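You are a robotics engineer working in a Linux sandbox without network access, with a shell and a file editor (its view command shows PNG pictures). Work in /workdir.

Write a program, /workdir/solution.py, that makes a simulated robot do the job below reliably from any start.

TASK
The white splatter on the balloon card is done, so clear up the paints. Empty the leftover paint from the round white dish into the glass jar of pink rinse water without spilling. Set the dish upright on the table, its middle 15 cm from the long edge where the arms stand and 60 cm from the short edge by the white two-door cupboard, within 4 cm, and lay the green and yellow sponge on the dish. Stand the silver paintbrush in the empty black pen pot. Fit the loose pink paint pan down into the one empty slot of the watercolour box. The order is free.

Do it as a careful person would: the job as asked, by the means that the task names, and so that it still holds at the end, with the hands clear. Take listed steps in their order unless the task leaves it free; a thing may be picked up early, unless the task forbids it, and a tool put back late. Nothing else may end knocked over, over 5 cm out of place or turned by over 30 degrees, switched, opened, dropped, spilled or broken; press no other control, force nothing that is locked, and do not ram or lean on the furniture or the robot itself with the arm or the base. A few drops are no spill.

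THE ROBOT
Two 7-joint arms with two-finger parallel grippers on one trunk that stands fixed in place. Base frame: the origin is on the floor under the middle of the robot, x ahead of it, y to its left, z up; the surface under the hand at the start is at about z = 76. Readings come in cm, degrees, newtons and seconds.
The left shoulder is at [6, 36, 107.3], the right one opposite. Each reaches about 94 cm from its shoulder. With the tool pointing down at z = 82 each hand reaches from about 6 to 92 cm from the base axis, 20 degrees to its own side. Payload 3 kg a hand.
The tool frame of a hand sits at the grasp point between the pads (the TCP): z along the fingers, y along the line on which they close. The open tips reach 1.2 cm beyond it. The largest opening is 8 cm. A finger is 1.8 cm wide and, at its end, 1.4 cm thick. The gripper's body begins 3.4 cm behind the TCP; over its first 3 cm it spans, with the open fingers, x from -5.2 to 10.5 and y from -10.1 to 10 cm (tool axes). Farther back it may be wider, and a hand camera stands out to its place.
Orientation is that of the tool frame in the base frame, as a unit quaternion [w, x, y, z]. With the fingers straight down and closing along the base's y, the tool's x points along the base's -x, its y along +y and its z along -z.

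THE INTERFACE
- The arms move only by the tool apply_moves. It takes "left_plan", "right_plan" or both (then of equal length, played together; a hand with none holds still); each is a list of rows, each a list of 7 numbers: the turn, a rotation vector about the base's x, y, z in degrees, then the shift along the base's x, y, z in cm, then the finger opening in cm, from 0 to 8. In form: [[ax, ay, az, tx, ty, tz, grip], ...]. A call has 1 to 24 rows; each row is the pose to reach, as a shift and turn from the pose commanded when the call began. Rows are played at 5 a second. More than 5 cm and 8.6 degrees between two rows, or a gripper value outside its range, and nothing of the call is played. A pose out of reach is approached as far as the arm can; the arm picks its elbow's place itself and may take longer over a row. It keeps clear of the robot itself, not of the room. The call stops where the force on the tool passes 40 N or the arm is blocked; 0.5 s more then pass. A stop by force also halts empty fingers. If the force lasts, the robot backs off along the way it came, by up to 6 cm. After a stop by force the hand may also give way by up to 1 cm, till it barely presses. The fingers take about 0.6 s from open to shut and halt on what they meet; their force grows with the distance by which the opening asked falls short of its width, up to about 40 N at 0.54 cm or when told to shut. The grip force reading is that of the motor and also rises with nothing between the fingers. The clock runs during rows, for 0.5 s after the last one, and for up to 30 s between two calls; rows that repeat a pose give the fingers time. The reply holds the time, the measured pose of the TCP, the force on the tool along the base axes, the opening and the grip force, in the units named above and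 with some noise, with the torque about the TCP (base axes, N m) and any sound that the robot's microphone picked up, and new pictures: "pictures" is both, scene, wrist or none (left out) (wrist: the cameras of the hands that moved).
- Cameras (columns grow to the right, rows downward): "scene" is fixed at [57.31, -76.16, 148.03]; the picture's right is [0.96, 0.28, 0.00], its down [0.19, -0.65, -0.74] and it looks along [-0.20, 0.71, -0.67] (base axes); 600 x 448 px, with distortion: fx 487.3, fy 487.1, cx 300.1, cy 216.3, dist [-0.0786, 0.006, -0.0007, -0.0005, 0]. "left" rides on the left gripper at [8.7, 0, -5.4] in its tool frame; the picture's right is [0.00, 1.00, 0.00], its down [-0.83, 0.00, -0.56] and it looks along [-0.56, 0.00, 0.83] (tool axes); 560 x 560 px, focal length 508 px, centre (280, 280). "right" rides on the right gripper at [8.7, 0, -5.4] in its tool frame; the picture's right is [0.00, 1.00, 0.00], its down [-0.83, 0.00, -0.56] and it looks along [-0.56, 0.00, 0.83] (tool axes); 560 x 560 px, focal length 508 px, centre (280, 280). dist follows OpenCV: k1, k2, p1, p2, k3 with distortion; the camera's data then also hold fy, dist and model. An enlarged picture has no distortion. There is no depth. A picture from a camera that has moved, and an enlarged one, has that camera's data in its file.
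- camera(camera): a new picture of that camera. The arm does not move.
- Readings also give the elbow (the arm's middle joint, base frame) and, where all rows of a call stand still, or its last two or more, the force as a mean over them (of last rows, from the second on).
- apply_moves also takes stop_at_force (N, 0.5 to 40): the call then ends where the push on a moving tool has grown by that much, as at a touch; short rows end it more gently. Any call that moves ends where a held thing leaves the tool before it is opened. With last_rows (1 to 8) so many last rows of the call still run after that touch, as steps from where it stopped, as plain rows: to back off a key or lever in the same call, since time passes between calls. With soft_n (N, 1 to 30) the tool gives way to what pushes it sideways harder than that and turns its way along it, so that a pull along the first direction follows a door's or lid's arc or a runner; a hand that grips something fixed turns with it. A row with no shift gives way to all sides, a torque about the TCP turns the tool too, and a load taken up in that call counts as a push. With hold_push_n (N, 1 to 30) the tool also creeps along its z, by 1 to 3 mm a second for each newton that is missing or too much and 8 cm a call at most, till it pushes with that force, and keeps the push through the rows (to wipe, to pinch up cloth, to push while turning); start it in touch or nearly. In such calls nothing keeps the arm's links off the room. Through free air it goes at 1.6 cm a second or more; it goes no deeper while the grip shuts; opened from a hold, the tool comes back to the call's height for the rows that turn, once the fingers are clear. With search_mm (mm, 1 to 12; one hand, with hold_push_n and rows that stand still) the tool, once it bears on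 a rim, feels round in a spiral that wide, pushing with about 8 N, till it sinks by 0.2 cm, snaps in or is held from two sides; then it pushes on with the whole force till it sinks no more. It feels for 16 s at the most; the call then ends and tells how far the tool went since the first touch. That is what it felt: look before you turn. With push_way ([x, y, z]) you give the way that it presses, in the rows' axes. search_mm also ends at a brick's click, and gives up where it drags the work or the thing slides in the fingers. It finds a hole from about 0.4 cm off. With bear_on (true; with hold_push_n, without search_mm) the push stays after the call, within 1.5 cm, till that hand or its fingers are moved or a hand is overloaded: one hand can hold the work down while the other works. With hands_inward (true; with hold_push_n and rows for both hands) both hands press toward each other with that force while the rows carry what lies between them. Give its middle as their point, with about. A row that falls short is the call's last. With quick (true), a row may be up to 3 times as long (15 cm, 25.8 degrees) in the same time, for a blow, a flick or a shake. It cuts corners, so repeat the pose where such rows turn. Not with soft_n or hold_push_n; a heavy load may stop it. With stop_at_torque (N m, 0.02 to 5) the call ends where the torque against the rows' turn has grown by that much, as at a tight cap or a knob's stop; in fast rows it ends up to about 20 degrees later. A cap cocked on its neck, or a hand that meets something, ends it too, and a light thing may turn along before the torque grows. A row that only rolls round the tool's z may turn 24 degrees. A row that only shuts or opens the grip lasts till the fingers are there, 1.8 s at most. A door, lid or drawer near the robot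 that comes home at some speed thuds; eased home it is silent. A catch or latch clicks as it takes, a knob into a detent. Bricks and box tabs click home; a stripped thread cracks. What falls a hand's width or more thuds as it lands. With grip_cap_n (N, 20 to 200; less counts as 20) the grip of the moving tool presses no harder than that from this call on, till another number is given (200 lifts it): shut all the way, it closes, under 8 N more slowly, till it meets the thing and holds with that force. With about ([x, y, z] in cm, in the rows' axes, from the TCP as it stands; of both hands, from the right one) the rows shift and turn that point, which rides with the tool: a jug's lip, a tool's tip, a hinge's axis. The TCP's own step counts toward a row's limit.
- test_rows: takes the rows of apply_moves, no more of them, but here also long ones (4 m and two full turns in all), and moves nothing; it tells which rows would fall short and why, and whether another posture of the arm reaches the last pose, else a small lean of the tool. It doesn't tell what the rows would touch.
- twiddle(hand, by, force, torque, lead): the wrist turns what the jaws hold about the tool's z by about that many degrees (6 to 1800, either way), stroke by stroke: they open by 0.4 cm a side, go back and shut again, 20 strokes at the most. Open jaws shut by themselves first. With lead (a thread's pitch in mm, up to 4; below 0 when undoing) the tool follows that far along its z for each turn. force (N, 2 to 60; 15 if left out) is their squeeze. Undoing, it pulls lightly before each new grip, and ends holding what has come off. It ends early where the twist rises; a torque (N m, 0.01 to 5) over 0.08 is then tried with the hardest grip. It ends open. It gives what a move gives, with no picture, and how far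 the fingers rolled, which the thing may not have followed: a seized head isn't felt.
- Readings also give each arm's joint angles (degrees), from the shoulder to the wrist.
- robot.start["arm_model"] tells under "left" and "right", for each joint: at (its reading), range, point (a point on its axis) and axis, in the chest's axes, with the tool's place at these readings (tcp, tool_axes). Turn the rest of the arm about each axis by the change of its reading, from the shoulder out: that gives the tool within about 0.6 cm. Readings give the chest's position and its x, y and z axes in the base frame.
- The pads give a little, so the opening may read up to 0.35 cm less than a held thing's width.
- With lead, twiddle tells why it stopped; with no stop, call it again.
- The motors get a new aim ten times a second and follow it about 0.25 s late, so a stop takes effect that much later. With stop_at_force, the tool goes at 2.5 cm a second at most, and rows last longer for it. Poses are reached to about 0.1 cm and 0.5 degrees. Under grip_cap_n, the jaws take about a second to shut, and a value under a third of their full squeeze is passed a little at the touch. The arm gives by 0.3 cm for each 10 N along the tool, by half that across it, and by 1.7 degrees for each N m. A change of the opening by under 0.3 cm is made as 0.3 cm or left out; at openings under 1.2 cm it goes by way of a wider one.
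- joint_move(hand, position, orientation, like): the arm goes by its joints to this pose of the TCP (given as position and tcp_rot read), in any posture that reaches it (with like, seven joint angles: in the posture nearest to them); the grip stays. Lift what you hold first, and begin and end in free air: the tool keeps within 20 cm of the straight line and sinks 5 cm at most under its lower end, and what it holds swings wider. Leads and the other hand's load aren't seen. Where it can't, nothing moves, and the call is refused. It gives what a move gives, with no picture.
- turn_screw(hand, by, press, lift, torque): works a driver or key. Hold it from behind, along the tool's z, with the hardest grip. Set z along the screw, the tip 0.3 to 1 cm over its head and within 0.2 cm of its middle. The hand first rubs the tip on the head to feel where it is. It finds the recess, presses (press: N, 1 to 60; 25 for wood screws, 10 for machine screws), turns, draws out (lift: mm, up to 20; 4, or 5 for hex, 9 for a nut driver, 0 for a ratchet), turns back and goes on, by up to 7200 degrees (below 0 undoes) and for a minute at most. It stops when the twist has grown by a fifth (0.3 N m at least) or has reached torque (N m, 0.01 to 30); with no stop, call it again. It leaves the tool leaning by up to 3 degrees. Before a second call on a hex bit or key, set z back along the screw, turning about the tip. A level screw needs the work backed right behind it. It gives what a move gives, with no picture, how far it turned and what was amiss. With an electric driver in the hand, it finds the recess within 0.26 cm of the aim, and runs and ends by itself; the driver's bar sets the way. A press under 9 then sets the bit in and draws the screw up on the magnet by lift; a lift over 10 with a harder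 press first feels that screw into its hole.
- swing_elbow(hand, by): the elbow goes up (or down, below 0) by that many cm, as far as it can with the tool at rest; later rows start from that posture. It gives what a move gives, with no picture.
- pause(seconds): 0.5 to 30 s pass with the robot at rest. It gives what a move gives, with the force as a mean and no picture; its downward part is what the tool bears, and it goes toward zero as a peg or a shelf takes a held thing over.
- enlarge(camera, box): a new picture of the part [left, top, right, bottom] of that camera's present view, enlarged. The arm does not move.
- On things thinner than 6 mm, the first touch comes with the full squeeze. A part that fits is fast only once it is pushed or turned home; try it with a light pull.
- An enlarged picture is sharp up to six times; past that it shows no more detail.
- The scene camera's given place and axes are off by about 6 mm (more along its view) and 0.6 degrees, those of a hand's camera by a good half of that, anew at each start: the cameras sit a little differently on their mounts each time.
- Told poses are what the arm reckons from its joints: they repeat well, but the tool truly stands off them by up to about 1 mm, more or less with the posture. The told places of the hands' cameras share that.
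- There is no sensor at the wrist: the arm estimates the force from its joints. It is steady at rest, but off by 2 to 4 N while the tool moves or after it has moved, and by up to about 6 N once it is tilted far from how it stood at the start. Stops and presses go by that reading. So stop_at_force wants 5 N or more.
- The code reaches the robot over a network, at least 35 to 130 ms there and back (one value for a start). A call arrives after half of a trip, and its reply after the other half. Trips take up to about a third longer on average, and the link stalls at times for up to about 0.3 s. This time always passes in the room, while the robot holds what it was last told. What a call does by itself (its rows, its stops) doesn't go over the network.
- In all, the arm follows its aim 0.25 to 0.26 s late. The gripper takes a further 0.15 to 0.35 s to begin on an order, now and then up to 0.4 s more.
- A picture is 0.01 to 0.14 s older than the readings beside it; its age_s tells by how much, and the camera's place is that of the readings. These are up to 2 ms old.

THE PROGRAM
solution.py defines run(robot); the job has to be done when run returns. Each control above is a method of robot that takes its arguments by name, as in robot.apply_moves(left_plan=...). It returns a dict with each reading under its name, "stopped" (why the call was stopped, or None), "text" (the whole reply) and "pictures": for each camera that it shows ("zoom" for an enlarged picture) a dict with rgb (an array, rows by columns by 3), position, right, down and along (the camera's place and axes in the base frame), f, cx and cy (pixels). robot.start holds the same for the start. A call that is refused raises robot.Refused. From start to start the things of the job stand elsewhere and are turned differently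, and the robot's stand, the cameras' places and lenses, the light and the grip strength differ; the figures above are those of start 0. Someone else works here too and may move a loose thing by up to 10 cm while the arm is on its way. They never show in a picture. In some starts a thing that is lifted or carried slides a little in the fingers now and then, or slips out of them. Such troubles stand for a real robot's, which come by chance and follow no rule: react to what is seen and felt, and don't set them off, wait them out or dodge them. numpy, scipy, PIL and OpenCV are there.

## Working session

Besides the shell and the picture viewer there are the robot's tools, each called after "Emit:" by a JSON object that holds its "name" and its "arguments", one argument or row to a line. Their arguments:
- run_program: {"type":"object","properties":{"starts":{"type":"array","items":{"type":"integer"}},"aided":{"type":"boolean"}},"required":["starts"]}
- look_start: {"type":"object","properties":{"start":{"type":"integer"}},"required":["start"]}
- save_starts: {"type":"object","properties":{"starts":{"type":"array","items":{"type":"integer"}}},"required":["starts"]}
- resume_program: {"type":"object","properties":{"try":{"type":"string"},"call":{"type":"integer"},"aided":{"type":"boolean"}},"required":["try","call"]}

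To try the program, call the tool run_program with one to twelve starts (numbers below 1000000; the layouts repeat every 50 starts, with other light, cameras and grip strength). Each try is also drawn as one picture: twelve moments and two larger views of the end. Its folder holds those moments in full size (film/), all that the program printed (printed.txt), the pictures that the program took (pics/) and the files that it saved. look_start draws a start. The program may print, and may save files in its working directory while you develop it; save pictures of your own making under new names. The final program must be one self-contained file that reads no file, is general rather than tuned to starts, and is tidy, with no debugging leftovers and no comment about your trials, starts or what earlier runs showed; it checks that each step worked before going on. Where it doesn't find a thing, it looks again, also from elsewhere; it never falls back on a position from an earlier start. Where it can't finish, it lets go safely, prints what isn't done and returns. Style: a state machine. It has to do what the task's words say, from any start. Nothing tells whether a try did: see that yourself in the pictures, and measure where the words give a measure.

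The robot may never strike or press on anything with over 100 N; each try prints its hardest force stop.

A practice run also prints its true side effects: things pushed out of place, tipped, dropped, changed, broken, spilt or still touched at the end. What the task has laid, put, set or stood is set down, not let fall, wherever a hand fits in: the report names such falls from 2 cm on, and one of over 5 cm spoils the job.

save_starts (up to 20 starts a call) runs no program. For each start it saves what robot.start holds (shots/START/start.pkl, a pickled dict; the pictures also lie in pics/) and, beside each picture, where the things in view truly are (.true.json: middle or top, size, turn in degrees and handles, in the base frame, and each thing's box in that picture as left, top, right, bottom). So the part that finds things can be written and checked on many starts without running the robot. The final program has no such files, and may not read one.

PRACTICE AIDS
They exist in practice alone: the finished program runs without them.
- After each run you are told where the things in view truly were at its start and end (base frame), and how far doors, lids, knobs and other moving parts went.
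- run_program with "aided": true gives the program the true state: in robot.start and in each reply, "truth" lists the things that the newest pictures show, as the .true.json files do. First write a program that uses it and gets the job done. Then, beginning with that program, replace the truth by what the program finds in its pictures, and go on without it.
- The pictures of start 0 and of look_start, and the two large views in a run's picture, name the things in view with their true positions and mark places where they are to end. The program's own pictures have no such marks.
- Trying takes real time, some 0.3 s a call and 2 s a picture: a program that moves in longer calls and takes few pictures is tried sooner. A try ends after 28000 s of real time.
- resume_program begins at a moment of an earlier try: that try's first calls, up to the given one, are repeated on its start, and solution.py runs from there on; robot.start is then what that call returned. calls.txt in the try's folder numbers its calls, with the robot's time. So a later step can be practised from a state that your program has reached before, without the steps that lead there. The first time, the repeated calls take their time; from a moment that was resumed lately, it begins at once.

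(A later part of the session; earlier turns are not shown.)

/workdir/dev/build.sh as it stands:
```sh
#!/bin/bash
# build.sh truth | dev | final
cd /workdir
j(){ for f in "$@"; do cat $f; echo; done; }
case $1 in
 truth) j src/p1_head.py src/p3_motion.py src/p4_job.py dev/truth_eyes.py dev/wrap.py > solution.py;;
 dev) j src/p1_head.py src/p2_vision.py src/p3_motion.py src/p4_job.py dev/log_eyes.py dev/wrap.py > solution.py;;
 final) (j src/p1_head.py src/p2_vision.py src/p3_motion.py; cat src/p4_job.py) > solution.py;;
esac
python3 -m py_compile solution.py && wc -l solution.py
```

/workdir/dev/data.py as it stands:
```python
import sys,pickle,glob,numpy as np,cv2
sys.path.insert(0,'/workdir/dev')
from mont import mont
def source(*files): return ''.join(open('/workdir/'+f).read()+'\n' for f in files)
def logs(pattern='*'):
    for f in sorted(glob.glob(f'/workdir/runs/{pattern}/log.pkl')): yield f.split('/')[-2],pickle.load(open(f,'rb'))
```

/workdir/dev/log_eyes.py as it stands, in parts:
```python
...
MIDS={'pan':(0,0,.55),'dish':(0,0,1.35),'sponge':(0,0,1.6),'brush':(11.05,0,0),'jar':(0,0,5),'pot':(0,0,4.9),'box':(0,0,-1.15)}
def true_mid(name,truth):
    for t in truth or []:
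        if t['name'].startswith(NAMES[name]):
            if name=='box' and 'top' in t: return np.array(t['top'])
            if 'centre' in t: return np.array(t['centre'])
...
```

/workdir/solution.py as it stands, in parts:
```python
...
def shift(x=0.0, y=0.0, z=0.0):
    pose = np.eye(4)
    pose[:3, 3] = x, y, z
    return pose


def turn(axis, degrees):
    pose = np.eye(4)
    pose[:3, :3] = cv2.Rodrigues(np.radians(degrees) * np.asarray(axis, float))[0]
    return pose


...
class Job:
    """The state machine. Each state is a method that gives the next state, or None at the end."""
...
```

Emit:
{"name": "run_program", "arguments": {
  "starts": [59,60,61,62,63,64,65,66,67,68,69],
  "aided": true
}}

```text
start 59: the program ran to its end; ended at 351 s after 192 calls; force stops 0; side effects: none; picture: runs/024_start59/film.png
truly, at the start (base frame, cm): rose paint pan middle [36.2, -32.8, 76.6], turned -112.0 degrees; slot of the rose pan in the watercolour box top [73.6, 0.0, 76.8], turned -60.0 degrees; mixing dish middle [23.1, -0.6, 77.4], turned -84.0 degrees; rinsing jar middle [22.8, 30.4, 81.0], turned -38.0 degrees; craft table top [62.0, -15.0, 76.0], turned -90.0 degrees; round paintbrush middle [62.6, -15.2, 77.7], turned 90.0 degrees; sponge middle [31.1, -17.5, 77.6]
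truly, at the end (base frame, cm): rose paint pan middle [73.4, 0.0, 77.4], turned -61.0 degrees; slot of the rose pan in the watercolour box top [73.4, -0.1, 76.8], turned -60.0 degrees; mixing dish middle [33.2, 9.9, 77.4], turned -105.0 degrees; rinsing jar middle [22.8, 30.4, 81.0], turned -38.0 degrees; craft table top [62.0, -15.0, 76.0], turned -90.0 degrees; round paintbrush middle [34.5, 40.6, 85.3], turned 139.0 degrees; pen pot top [36.5, 38.9, 76.4], turned -176.0 degrees; sponge middle [33.2, 9.9, 80.4]; happy birthday stamp middle [52.5, -62.0, 77.4], turned -86.0 degrees; pen pot middle [36.5, 38.9, 80.9], turned -176.0 degrees
[cam 1.18 [-0.3  0.2 -0.4]] [cam 1.08 [ 0.2 -0.2 -0.2]] @27:take_pan @45:fit_pan [rel [-0.04 -0.06 -0.09]] @62:take_dish @74:pour @97:set_dish @111:take_sponge @122:lay_sponge @139:take_brush @151:stand_brush @167:inspect @186:park calls 192 wall 660 cpu 54

start 60: the program ran to its end; ended at 341 s after 190 calls; force stops 0; side effects: none; picture: runs/024_start60/film.png
truly, at the start (base frame, cm): rose paint pan middle [40.1, 9.1, 76.6], turned 109.0 degrees; slot of the rose pan in the watercolour box top [73.6, 0.0, 76.8], turned -60.0 degrees; mixing dish middle [26.4, 4.8, 77.4], turned 166.0 degrees; rinsing jar middle [32.1, 35.1, 81.0], turned 167.0 degrees; craft table top [62.0, -15.0, 76.0], turned -90.0 degrees; round paintbrush middle [62.6, -15.2, 77.7], turned 90.0 degrees; pen pot top [43.9, 29.2, 76.4], turned -113.0 degrees; sponge middle [25.6, -12.7, 77.6]; pen pot middle [43.9, 29.2, 80.9], turned -113.0 degrees; white paint pan middle [62.6, -6.3, 77.4], turned -60.0 degrees; balloon card middle [59.6, -13.8, 76.0], turned -90.0 degrees; black paint pan middle [59.8, -1.5, 77.4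], turned -60.0 degrees; purple paint pan middle [66.2, -4.2, 77.4], turned -60.0 degrees; indigo paint pan middle [63.5, 0.6, 77.4], turned -60.0 degrees; sky blue paint pan middle [69.9, -2.1, 77.4], turned -60.0 degrees; sepia paint pan middle [57.1, 3.3, 77.4], turned -60.0 degrees
truly, at the end (base frame, cm): rose paint pan middle [73.4, 0.0, 77.4], turned 119.0 degrees; slot of the rose pan in the watercolour box top [73.5, -0.1, 76.8], turned -61.0 degrees; mixing dish middle [32.8, 9.7, 77.4], turned 144.0 degrees; rinsing jar middle [32.1, 35.1, 81.0], turned 167.0 degrees; craft table top [62.0, -15.0, 76.0], turned -90.0 degrees; round paintbrush middle [43.6, 31.6, 85.3], turned 99.0 degrees; pen pot top [43.9, 29.0, 76.4], turned -113.0 degrees; sponge middle [32.7, 9.7, 80.4]; happy birthday stamp middle [52.5, -62.0, 77.4], turned -86.0 degrees
truly, parts that move: water mister trigger turns from 0 (shut) to 20 (open) degrees: -0 at the start, -0 to -0 on the way, -0 at the end
[cam 1.18 [-0.3  0.4 -0.4]] [cam 1.12 [-0.  -0.2  0.3]] @27:take_pan @39:fit_pan [rel [-0.06  0.01 -0.07]] @55:take_dish @73:pour @96:set_dish @110:take_sponge @121:lay_sponge @137:take_brush @149:stand_brush @165:inspect @184:park calls 190 wall 599 cpu 56

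start 61: the program ran to its end; ended at 371 s after 197 calls; force stops 0; side effects: none; picture: runs/024_start61/film.png
truly, at the start (base frame, cm): rose paint pan middle [47.2, -18.3, 76.6], turned 49.0 degrees; slot of the rose pan in the watercolour box top [73.6, 0.0, 76.8], turned -60.0 degrees; mixing dish middle [33.9, 10.4, 77.4], turned -95.0 degrees; rinsing jar middle [36.6, 46.3, 81.0], turned 7.0 degrees; craft table top [62.0, -15.0, 76.0], turned -90.0 degrees; round paintbrush middle [62.6, -15.2, 77.7], turned 90.0 degrees; sponge middle [36.6, -12.4, 77.6]; large wash brush middle [76.3, 56.6, 86.3], turned -74.0 degrees; clean water jar middle [80.0, 35.0, 80.2], turned -90.0 degrees; crimson paint pan middle [62.7, 19.0, 77.3], turned -60.0 degrees; olive paint pan middle [59.0, 17.0, 77.3], turned -60.0 degrees; watercolour box lid middle [57.0, 53.5, 76.7], turned -87.0 degrees; pen pot middle [35.4, 31.3, 80.9], turned 46.0 degrees; cobalt paint pan middle [55.4, 14.9, 77.3], turned -60.0 degrees; orange paint pan middle [65.4, 14.3, 77.3], turned -60.0 degrees; pine paint pan middle [61.7, 12.2, 77.4], turned -60.0 degrees
truly, at the end (base frame, cm): rose paint pan middle [73.4, 0.0, 77.4], turned -60.0 degrees; slot of the rose pan in the watercolour box top [73.4, -0.1, 76.8], turned -61.0 degrees; mixing dish middle [33.2, 9.7, 77.4], turned -99.0 degrees; rinsing jar middle [36.6, 46.3, 81.0], turned 7.0 degrees; craft table top [62.0, -15.0, 76.0], turned -90.0 degrees; round paintbrush middle [34.0, 33.4, 85.3], turned 119.0 degrees; pen pot top [35.4, 31.3, 76.4], turned 46.0 degrees; sponge middle [33.1, 9.5, 80.4]; happy birthday stamp middle [52.5, -62.0, 77.4], turned -86.0 degrees
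truly, parts that move: stamp press lid turns from 0 (shut) to 178 (open) degrees: -0.2 at the start, -0.2 to -0.2 on the way, -0.2 at the end; water mister trigger turns from 0 (shut) to 20 (open) degrees: -0 at the start, -0 to -0 on the way, -0 at the end
[cam 1.08 [ 0.   0.5 -0.3]] [cam 1.11 [ 0.2  0.3 -0.1]] @28:take_pan @41:fit_pan [rel [-0.04 -0.1  -0.06]] @59:take_dish @77:pour @100:set_dish @115:take_sponge @126:lay_sponge @142:take_brush @154:stand_brush @170:inspect @191:park calls 197 wall 595 cpu 56

start 62: the program ran to its end; ended at 332 s after 189 calls; force stops 0; side effects: none; picture: runs/024_start62/film.png
truly, at the start (base frame, cm): rose paint pan middle [51.5, -28.5, 76.6], turned 2.0 degrees; slot of the rose pan in the watercolour box top [73.6, 0.0, 76.8], turned -60.0 degrees; mixing dish middle [25.1, 2.2, 77.4], turned -21.0 degrees; rinsing jar middle [22.7, 23.7, 81.0], turned -37.0 degrees; craft table top [62.0, -15.0, 76.0], turned -90.0 degrees; round paintbrush middle [62.6, -15.2, 77.7], turned 90.0 degrees; pen pot top [51.7, 31.7, 76.4], turned 161.0 degrees; sponge middle [32.7, -19.3, 77.6]; lagoon ink pad lid middle [79.2, -35.0, 77.3], turned -87.0 degrees; berry ink pad lid middle [78.8, -24.5, 77.3], turned -95.0 degrees; balloon card middle [59.6, -13.8, 76.0], turned -90.0 degrees; lagoon ink pad middle [79.2, -35.0, 76.8], turned -87.0 degrees; berry ink pad middle [78.8, -24.5, 76.8], turned -95.0 degrees; blank card middle [59.5, -48.5, 76.2], turned -92.0 degrees; pen pot middle [51.7, 31.7, 80.9], turned 161.0 degrees; black ink pad lid middle [79.0, -14.0, 77.3], turned -86.0 degrees
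truly, at the end (base frame, cm): rose paint pan middle [73.6, 0.0, 77.4], turned 120.0 degrees; slot of the rose pan in the watercolour box top [73.5, 0.0, 76.8], turned -60.0 degrees; mixing dish middle [32.7, 10.5, 77.4], turned -56.0 degrees; rinsing jar middle [22.7, 23.7, 81.0], turned -37.0 degrees; craft table top [62.0, -15.0, 76.0], turned -90.0 degrees; round paintbrush middle [51.2, 34.0, 85.2], turned 101.0 degrees; pen pot top [51.8, 31.4, 76.4], turned 161.0 degrees; sponge middle [32.5, 10.6, 80.4]; happy birthday stamp middle [52.5, -62.0, 77.4], turned -86.0 degrees
truly, parts that move: heat tool switch slides from 0 (shut) to 10 (open) mm: 0 at the start, 0 to 0 on the way, 0 at the end
[cam 1.16 [-0.1  0.1 -1.2]] [cam 1.15 [-0.   0.   0.5]] @27:take_pan @39:fit_pan [rel [-0.01  0.01 -0.05]] @56:take_dish @69:pour @92:set_dish @107:take_sponge @126:lay_sponge @143:take_brush @155:stand_brush @171:inspect @183:park calls 189 wall 640 cpu 54

start 63: the program ran to its end; ended at 353 s after 200 calls; force stops 0; side effects: none; picture: runs/024_start63/film.png
truly, at the start (base frame, cm): rose paint pan middle [52.6, -21.4, 76.6], turned 12.0 degrees; slot of the rose pan in the watercolour box top [78.6, -5.0, 76.8], turned -60.0 degrees; mixing dish middle [36.3, 1.1, 77.4], turned -64.0 degrees; rinsing jar middle [34.5, 19.7, 81.0], turned -48.0 degrees; craft table top [67.0, -20.0, 76.0], turned -90.0 degrees; round paintbrush middle [67.6, -20.2, 77.7], turned 90.0 degrees; pen pot top [39.1, 34.8, 76.4], turned 87.0 degrees; sponge middle [27.0, -13.7, 77.6]; crimson paint pan middle [67.7, 14.0, 77.3], turned -60.0 degrees; olive paint pan middle [64.0, 12.0, 77.3], turned -60.0 degrees; cobalt paint pan middle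 [60.4, 9.9, 77.3], turned -60.0 degrees; ochre paint pan middle [56.7, 7.8, 77.3], turned -60.0 degrees; orange paint pan middle [70.4, 9.3, 77.3], turned -60.0 degrees; pine paint pan middle [66.7, 7.2, 77.4], turned -60.0 degrees; black paint pan middle [64.8, -6.5, 77.4], turned -60.0 degrees; balloon card middle [64.6, -18.8, 76.0], turned -90.0 degrees
truly, at the end (base frame, cm): rose paint pan middle [78.5, -5.0, 77.4], turned 120.0 degrees; slot of the rose pan in the watercolour box top [78.6, -5.1, 76.8], turned -61.0 degrees; mixing dish middle [36.4, 4.8, 77.4], turned -86.0 degrees; rinsing jar middle [34.5, 19.7, 81.0], turned -48.0 degrees; craft table top [67.0, -20.0, 76.0], turned -90.0 degrees; round paintbrush middle [38.7, 37.3, 85.3], turned 101.0 degrees; sponge middle [36.7, 5.0, 80.4]
truly, parts that move: water mister trigger turns from 0 (shut) to 20 (open) degrees: -0 at the start, -0 to -0 on the way, -0 at the end
[cam 1.21 [-0.   0.2  0.3]] [cam 1.14 [-0.1 -0.2  0.6]] @27:take_pan @39:fit_pan [rel [ 0.04  0.05 -0.05]] @56:take_dish @75:pour @97:set_dish @111:take_sponge @122:lay_sponge @138:take_brush @159:stand_brush @175:inspect @195:park calls 200 wall 628 cpu 55

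start 64: the program ran to its end; ended at 342 s after 194 calls; force stops 0; side effects: none; picture: runs/024_start64/film.png
truly, at the start (base frame, cm): rose paint pan middle [27.0, -23.8, 76.6], turned 105.0 degrees; slot of the rose pan in the watercolour box top [78.6, 0.0, 76.8], turned -60.0 degrees; mixing dish middle [35.0, 0.0, 77.4], turned -90.0 degrees; rinsing jar middle [27.7, 21.4, 81.0], turned 159.0 degrees; craft table top [67.0, -15.0, 76.0], turned -90.0 degrees; round paintbrush middle [67.6, -15.2, 77.7], turned 90.0 degrees; pen pot top [68.0, 31.7, 76.4], turned -144.0 degrees; sponge middle [36.4, -14.6, 77.6]
truly, at the end (base frame, cm): rose paint pan middle [78.4, -0.1, 77.4], turned -61.0 degrees; slot of the rose pan in the watercolour box top [78.4, -0.2, 76.8], turned -61.0 degrees; mixing dish middle [37.0, 9.8, 77.4], turned -94.0 degrees; rinsing jar middle [27.7, 21.4, 81.0], turned 159.0 degrees; craft table top [67.0, -15.0, 76.0], turned -90.0 degrees; round paintbrush middle [67.7, 34.3, 85.3], turned 99.0 degrees; pen pot top [68.0, 31.7, 76.4], turned -144.0 degrees; sponge middle [37.1, 9.8, 80.4]
[cam 1.20 [ 0.1 -0.1  0.4]] [cam 1.12 [-0.2  0.2  0.5]] @27:take_pan @46:fit_pan [rel [-0.07  0.01 -0.1 ]] @63:take_dish @75:pour @98:set_dish @112:take_sponge @123:lay_sponge @139:take_brush @151:stand_brush @167:inspect @188:park calls 194 wall 617 cpu 55

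start 65: the program ran to its end; ended at 371 s after 206 calls; force stops 0; side effects: none; picture: runs/024_start65/film.png
truly, at the start (base frame, cm): rose paint pan middle [54.1, -35.4, 76.6], turned 16.0 degrees; slot of the rose pan in the watercolour box top [78.6, -10.0, 76.8], turned -60.0 degrees; mixing dish middle [39.2, -18.3, 77.4], turned -34.0 degrees; rinsing jar middle [44.6, 23.5, 81.0], turned -111.0 degrees; craft table top [67.0, -25.0, 76.0], turned -90.0 degrees; round paintbrush middle [67.6, -25.1, 77.7], turned 90.0 degrees; pen pot top [69.6, 20.1, 76.4], turned 143.0 degrees; sponge middle [40.4, -32.6, 77.6]
truly, at the end (base frame, cm): rose paint pan middle [78.4, -10.0, 77.4], turned 119.0 degrees; slot of the rose pan in the watercolour box top [78.4, -10.0, 76.8], turned -61.0 degrees; mixing dish middle [38.7, 0.2, 77.4], turned -75.0 degrees; rinsing jar middle [44.6, 23.5, 81.0], turned -111.0 degrees; craft table top [67.0, -25.0, 76.0], turned -90.0 degrees; round paintbrush middle [69.9, 22.5, 85.3], turned 82.0 degrees; pen pot top [69.6, 19.9, 76.4], turned 143.0 degrees; sponge middle [38.5, 0.3, 80.4]
truly, parts that move: water mister trigger turns from 0 (shut) to 20 (open) degrees: -0 at the start, -0 to -0 on the way, -0 at the end
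[cam 1.19 [-0.5  0.1  0. ]] [cam 1.12 [ 0.2 -0.3 -0.4]] @27:take_pan pan: the pan is not where it was seen
@49:fit_pan [rel [-0.07 -0.04 -0.05]] @66:take_dish @83:pour @107:set_dish @121:take_sponge @133:lay_sponge @150:take_brush @171:stand_brush @187:inspect @203:park calls 206 wall 624 cpu 56

start 66: the program ran to its end; ended at 378 s after 201 calls; force stops 0; side effects: none; picture: runs/024_start66/film.png
truly, at the start (base frame, cm): rose paint pan middle [38.2, -32.7, 76.6], turned -120.0 degrees; slot of the rose pan in the watercolour box top [78.6, -10.0, 76.8], turned -60.0 degrees; mixing dish middle [29.0, -9.3, 77.4], turned 119.0 degrees; rinsing jar middle [29.0, 32.6, 81.0], turned 168.0 degrees; craft table top [67.0, -25.0, 76.0], turned -90.0 degrees; round paintbrush middle [67.6, -25.1, 77.7], turned 90.0 degrees; pen pot top [37.5, 19.7, 76.4], turned 106.0 degrees; sponge middle [28.6, -24.7, 77.6]; pen pot middle [37.5, 19.7, 80.9], turned 106.0 degrees; ochre paint pan middle [56.7, 2.8, 77.3], turned -60.0 degrees
truly, at the end (base frame, cm): rose paint pan middle [78.4, -9.9, 77.4], turned 119.0 degrees; slot of the rose pan in the watercolour box top [78.5, -10.0, 76.8], turned -61.0 degrees; mixing dish middle [38.5, -0.1, 77.4], turned 46.0 degrees; rinsing jar middle [29.0, 32.6, 81.0], turned 168.0 degrees; craft table top [67.0, -25.0, 76.0], turned -90.0 degrees; round paintbrush middle [36.7, 22.2, 85.3], turned 102.0 degrees; pen pot top [37.5, 19.7, 76.4], turned 106.0 degrees; sponge middle [38.3, 0.2, 80.4]
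[cam 1.19 [-0.   0.2 -0.4]] [cam 1.11 [0.5 0.4 0.4]] @28:take_pan @41:fit_pan [rel [-0.02 -0.02 -0.02]] @59:take_dish @71:pour @95:set_dish @111:take_sponge @129:lay_sponge @145:take_brush [find brush off [-0.02  0.81  0.07] #43] @165:stand_brush @181:inspect @198:park calls 201 wall 617 cpu 53

start 67: the program ran to its end; ended at 350 s after 195 calls; force stops 0; side effects: none; picture: runs/024_start67/film.png
truly, at the start (base frame, cm): rose paint pan middle [50.1, -25.5, 76.6], turned 106.0 degrees; slot of the rose pan in the watercolour box top [78.5, -10.0, 76.8], turned -60.0 degrees; mixing dish middle [45.6, -2.8, 77.4], turned -19.0 degrees; rinsing jar middle [43.7, 13.8, 81.0], turned 2.0 degrees; craft table top [67.0, -25.0, 76.0], turned -90.0 degrees; round paintbrush middle [67.6, -25.2, 77.7], turned 90.0 degrees; pen pot top [33.2, 23.8, 76.4], turned -99.0 degrees; sponge middle [39.4, -19.3, 77.6]; balloon card middle [64.6, -23.8, 76.0], turned -90.0 degrees; cobalt paint pan middle [60.4, 4.9, 77.3], turned -60.0 degrees; olive paint pan middle [64.0, 7.0, 77.3], turned -60.0 degrees; ochre paint pan middle [56.7, 2.8, 77.3], turned -60.0 degrees; crimson paint pan middle [67.7, 9.0, 77.3], turned -60.0 degrees; white paint pan middle [67.6, -16.3, 77.4], turned -60.0 degrees; black paint pan middle [64.8, -11.5, 77.4], turned -60.0 degrees; violet paint pan middle [63.1, 0.1, 77.4], turned -60.0 degrees
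truly, at the end (base frame, cm): rose paint pan middle [78.5, -10.0, 77.4], turned 120.0 degrees; slot of the rose pan in the watercolour box top [78.5, -10.0, 76.8], turned -60.0 degrees; mixing dish middle [38.5, -0.1, 77.4], turned -13.0 degrees; rinsing jar middle [43.7, 13.8, 81.0], turned 2.0 degrees; craft table top [67.0, -25.0, 76.0], turned -90.0 degrees; round paintbrush middle [32.6, 26.3, 85.3], turned 101.0 degrees; pen pot top [33.2, 23.8, 76.4], turned -99.0 degrees; sponge middle [38.2, 0.0, 80.4]
[cam 1.14 [ 0.  -0.1 -0.5]] [cam 1.08 [-0.2 -0.1  0.7]] @27:take_pan @41:fit_pan [rel [ 0.02 -0.03 -0.04]] @57:take_dish @75:pour @98:set_dish @113:take_sponge @124:lay_sponge @140:take_brush [find brush off [-0.04  0.88  0.05] #43] @159:stand_brush @175:inspect @191:park calls 195 wall 577 cpu 55

start 68: the program ran to its end; ended at 341 s after 190 calls; force stops 0; side effects: none; picture: runs/024_start68/film.png
truly, at the start (base frame, cm): rose paint pan middle [38.8, -1.0, 76.6], turned 102.0 degrees; slot of the rose pan in the watercolour box top [73.6, 0.0, 76.8], turned -60.0 degrees; mixing dish middle [30.7, -3.1, 77.4], turned -92.0 degrees; rinsing jar middle [29.8, 22.5, 81.0], turned -50.0 degrees; craft table top [62.0, -15.0, 76.0], turned -90.0 degrees; round paintbrush middle [62.6, -15.2, 77.7], turned 90.0 degrees; pen pot top [36.0, 34.9, 76.4], turned 13.0 degrees; sponge middle [29.1, -16.5, 77.6]; berry ink pad lid middle [78.8, -24.5, 77.3], turned -95.0 degrees; balloon card middle [59.6, -13.8, 76.0], turned -90.0 degrees; black ink pad lid middle [79.0, -14.0, 77.3], turned -86.0 degrees; white paint pan middle [62.6, -6.3, 77.4], turned -60.0 degrees; berry ink pad middle [78.8, -24.5, 76.8], turned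 -95.0 degrees
truly, at the end (base frame, cm): rose paint pan middle [73.3, 0.0, 77.4], turned -60.0 degrees; slot of the rose pan in the watercolour box top [73.4, -0.1, 76.8], turned -61.0 degrees; mixing dish middle [33.5, 9.9, 77.4], turned -93.0 degrees; rinsing jar middle [29.8, 22.5, 81.0], turned -50.0 degrees; craft table top [62.0, -15.0, 76.0], turned -90.0 degrees; round paintbrush middle [34.2, 36.7, 85.3], turned 138.0 degrees; pen pot top [36.0, 34.9, 76.4], turned 13.0 degrees; sponge middle [33.5, 9.8, 80.4]; happy birthday stamp middle [52.5, -62.0, 77.4], turned -86.0 degrees
[cam 1.10 [-0.1 -0.2 -0.3]] [cam 1.09 [ 0.1 -0.3  0.5]] @27:take_pan @45:fit_pan [rel [-0.15  0.06  0.07]] @62:take_dish @74:pour @97:set_dish @111:take_sponge @122:lay_sponge @138:take_brush @150:stand_brush @166:inspect @185:park calls 190 wall 454 cpu 55

start 69: the program ran to its end; ended at 348 s after 184 calls; force stops 0; side effects: none; picture: runs/024_start69/film.png
truly, at the start (base frame, cm): rose paint pan middle [33.0, -28.9, 76.6], turned -162.0 degrees; slot of the rose pan in the watercolour box top [73.6, -5.0, 76.8], turned -60.0 degrees; mixing dish middle [24.8, -0.7, 77.4], turned 113.0 degrees; rinsing jar middle [46.4, 24.7, 81.0], turned -97.0 degrees; craft table top [62.0, -20.0, 76.0], turned -90.0 degrees; round paintbrush middle [62.6, -20.1, 77.7], turned 90.0 degrees; pen pot top [31.5, 31.2, 76.4], turned 112.0 degrees; sponge middle [30.2, -13.9, 77.6]; balloon card middle [59.6, -18.8, 76.0], turned -90.0 degrees; white paint pan middle [62.6, -11.3, 77.4], turned -60.0 degrees; black paint pan middle [59.8, -6.5, 77.4], turned -60.0 degrees; purple paint pan middle [66.2, -9.2, 77.4], turned -60.0 degrees; berry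 ink pad lid middle [78.8, -29.5, 77.3], turned -95.0 degrees; pen pot middle [31.5, 31.2, 80.9], turned 112.0 degrees; indigo paint pan middle [63.5, -4.4, 77.4], turned -60.0 degrees; berry ink pad middle [78.8, -29.5, 76.8], turned -95.0 degrees
truly, at the end (base frame, cm): rose paint pan middle [73.5, -5.0, 77.4], turned -60.0 degrees; slot of the rose pan in the watercolour box top [73.5, -5.0, 76.8], turned -60.0 degrees; mixing dish middle [33.0, 4.5, 77.4], turned 109.0 degrees; rinsing jar middle [46.4, 24.7, 81.0], turned -97.0 degrees; craft table top [62.0, -20.0, 76.0], turned -90.0 degrees; round paintbrush middle [29.3, 31.7, 85.3], turned 163.0 degrees; pen pot top [31.9, 31.1, 76.4], turned 112.0 degrees; sponge middle [32.7, 4.2, 80.4]; happy birthday stamp middle [52.5, -67.0, 77.4], turned -86.0 degrees
truly, parts that move: water mister trigger turns from 0 (shut) to 20 (open) degrees: -0 at the start, -0 to -0 on the way, -0 at the end
[cam 1.17 [-0.4  0.2 -1. ]] [cam 1.10 [-0.1  0.2  0.2]] @27:take_pan @46:fit_pan [rel [-0.07  0.02  0.02]] @63:take_dish @75:pour @98:set_dish @112:take_sponge @123:lay_sponge @139:take_brush @151:stand_brush @167:inspect @179:park calls 184 wall 609 cpu 56
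```

```bash
cd /workdir && export OMP_NUM_THREADS=1 OPENBLAS_NUM_THREADS=1 && rm -rf runs/024*/pics; cat > dev/moved.py <<'E'
from v import *
for r,L in logs(sys.argv[1]):
    last={}; out=[]; touched=set()
    for i,e in enumerate(L):
        if e['held']: touched.add(e['held'][0])
        for k in MIDS:
            t=true_mid(k,e['truth'])
            if t is None: continue
            if k in last and k not in touched and np.linalg.norm(t-last[k][1])>1.5: out.append(f'{k} {np.round(t-last[k][1],1)} #{last[k][0]}-{i}')
            last[k]=(i,t)
    if out: print(r,out)
print([t for t in L[2]['truth'] if 'dish' in t['name'] or 'rinsing' in t['name']])
E
python3 dev/moved.py '0*'
```

```text
012_start0 ['dish [0.1 0.  2.9] #7-8', 'sponge [0.  0.  2.9] #16-17', 'brush [0. 0. 3.] #22-23']
013_start0 ['pan [0.  0.  2.9] #6-7', 'dish [ 0.1 -0.1  2.8] #13-14', 'sponge [0. 0. 3.] #22-23', 'brush [ 0.  -0.1  3. ] #28-29']
013_start1 ['pan [-0.1  0.   2.6] #6-7', 'dish [-0.1 -0.1  2.8] #13-14', 'dish [ 3.9 -1.7 -2.8] #14-15', 'dish [ 0.  -0.1  2.8] #17-18', 'sponge [-0.1  0.1  2.9] #26-27', 'brush [0.  0.  3.1] #32-33']
013_start2 ['pan [0.  0.  2.9] #6-7', 'dish [0.  0.  2.9] #13-14', 'sponge [ 0.  -0.1  2.9] #22-23', 'brush [0.  0.  3.1] #28-29']
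013_start4 ['pan [0.  0.  2.9] #6-7', 'dish [ 0.1 -0.1  2.8] #13-14', 'sponge [0. 0. 3.] #22-23', 'brush [ 0.1 -0.1  3.1] #28-29', 'brush [-17.9   9.4   9.3] #29-30', 'brush [ -6.7   3.9 -13.6] #30-31', 'brush [0.  0.  3.1] #32-33']
015_start10 ['pan [0. 0. 3.] #6-7', 'dish [0.  0.  2.9] #13-14', 'sponge [0. 0. 3.] #28-29', 'brush [0.  0.  3.1] #35-36']
015_start11 ['pan [0.  0.  2.9] #6-7', 'pan [ 0.   0.1 -2.9] #7-8', 'pan [ 2.6 -5.9  0. ] #10-11', 'pan [0.1 0.  3. ] #13-14', 'dish [0.1 0.  2.9] #20-21', 'sponge [0. 0. 3.] #35-36', 'brush [0.1 0.1 3. ] #42-43']
015_start3 ['pan [0.  0.  2.9] #6-7', 'pan [ 0.   0.  -2.9] #7-8', 'pan [0.  0.  2.9] #11-12', 'pan [ 0.   0.  -2.9] #12-13', 'pan [-0.1  0.   3. ] #16-17', 'pan [ 0.1  0.  -3. ] #17-18', 'pan [-0.1  0.   3. ] #21-22', 'pan [ 0.1  0.  -3. ] #22-23', 'pan [0.  0.  2.9] #26-27', 'pan [ 0.1  0.  -2.9] #27-28', 'dish [0.  0.  2.9] #30-31', 'sponge [0.  0.1 3. ] #45-46', 'brush [0.  0.1 3. ] #52-53']
015_start5 ['pan [0. 0. 3.] #6-7', 'dish [-0.1  0.   2.8] #13-14', 'sponge [0.  0.1 2.9] #28-29', 'brush [0. 0. 3.] #35-36']
015_start6 ['pan [0. 0. 3.] #6-7', 'dish [0.  0.  2.8] #13-14', 'sponge [0.  0.  2.9] #28-29', 'brush [0.  0.  3.1] #35-36']
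015_start7 ['pan [ 0.1 -0.1  3. ] #6-7', 'dish [ 0.1 -0.1  2.8] #13-14', 'sponge [0.  0.  2.9] #28-29', 'brush [-0.1  0.   3.1] #35-36']
015_start8 ['pan [0. 0. 3.] #6-7', 'dish [0.1 0.1 2.8] #13-14', 'sponge [0.  0.  2.9] #28-29', 'brush [0.1 0.  3.1] #35-36']
015_start9 ['pan [ 0.  -0.1  3. ] #6-7', 'dish [0.  0.  2.9] #13-14', 'dish [ 0.  -0.1 -2.9] #14-15', 'dish [0.1 0.  2.9] #18-19', 'dish [ 0.  -0.1 -2.9] #19-20', 'dish [0.  0.  2.9] #23-24', 'dish [ 0.1  0.  -2.9] #24-25', 'dish [0.  0.1 2.9] #28-29', 'dish [ 0.   0.  -2.9] #29-30', 'dish [-0.3 -0.1  2.1] #33-34', 'sponge [0. 0. 3.] #48-49', 'brush [0. 0. 3.] #55-56']
020_start4 ['brush [-24.8  13.1  -1.2] #41-42']
022_start22 ['pan [-7.5  0.3  0. ] #7-8', 'pan [-1.8  0.   0. ] #8-9']
022_start27 ['pan [1.5 6.2 0. ] #13-14']
022_start29 ['pan [ 6.4 -2.4  0. ] #7-8']
023_start52 ['pan [-5.9  5.3  0. ] #7-8', 'pan [-1.4  1.2  0. ] #8-9']
023_start54 ['brush [-25.   13.1  -1.2] #43-44']
024_start65 ['pan [6.9 1.4 0. ] #7-8']
[{'name': 'mixing dish', 'centre': [24.8, -0.7, 77.4], 'size': [8.6, 8.4, 2.7], 'yaw': 113.0, 'tilt': 0, 'foot_top_z': [76.0, 78.7]}, {'name': 'rinsing jar', 'centre': [46.4, 24.7, 81.0], 'size': [8.6, 8.6, 10.0], 'yaw': -97.0, 'tilt': 0, 'foot_top_z': [76.0, 86.0]}]
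```

```bash
cd /workdir && cat > dev/stress.py <<'E'
RNG=[None]; FAKED=set()
def fake(job,name,key):
    if RNG[0] is None: RNG[0]=np.random.default_rng(int(job.link.robot.start['pictures']['scene']['rgb'].sum()))
    if key in FAKED or name not in job.places: return
    FAKED.add(key); r=RNG[0]
    if r.random()<.7:
        a,d,y=r.uniform(0,6.28),r.uniform(3,9.5),r.uniform(-20,20)
        job.places[name]=shift(d*np.cos(a),d*np.sin(a))@job.places[name]@turn(Z,y if name in('pan','sponge') else 0)
        print('{fake %s %.0f %.0f}'%(name,d*np.cos(a),d*np.sin(a)),end=' ')
_take,_bring=Job.take,Job.bring_to
def take(s,name,*a,**k):
    if name!='pan': fake(s,name,'take'+name)
    return _take(s,name,*a,**k)
def bring(s,name,*a,**k): fake(s,name,'bring'+name); return _bring(s,name,*a,**k)
Job.take,Job.bring_to=take,bring
E
bash dev/build.sh dev; cat dev/stress.py >> solution.py
```

```text
1678 solution.py
```

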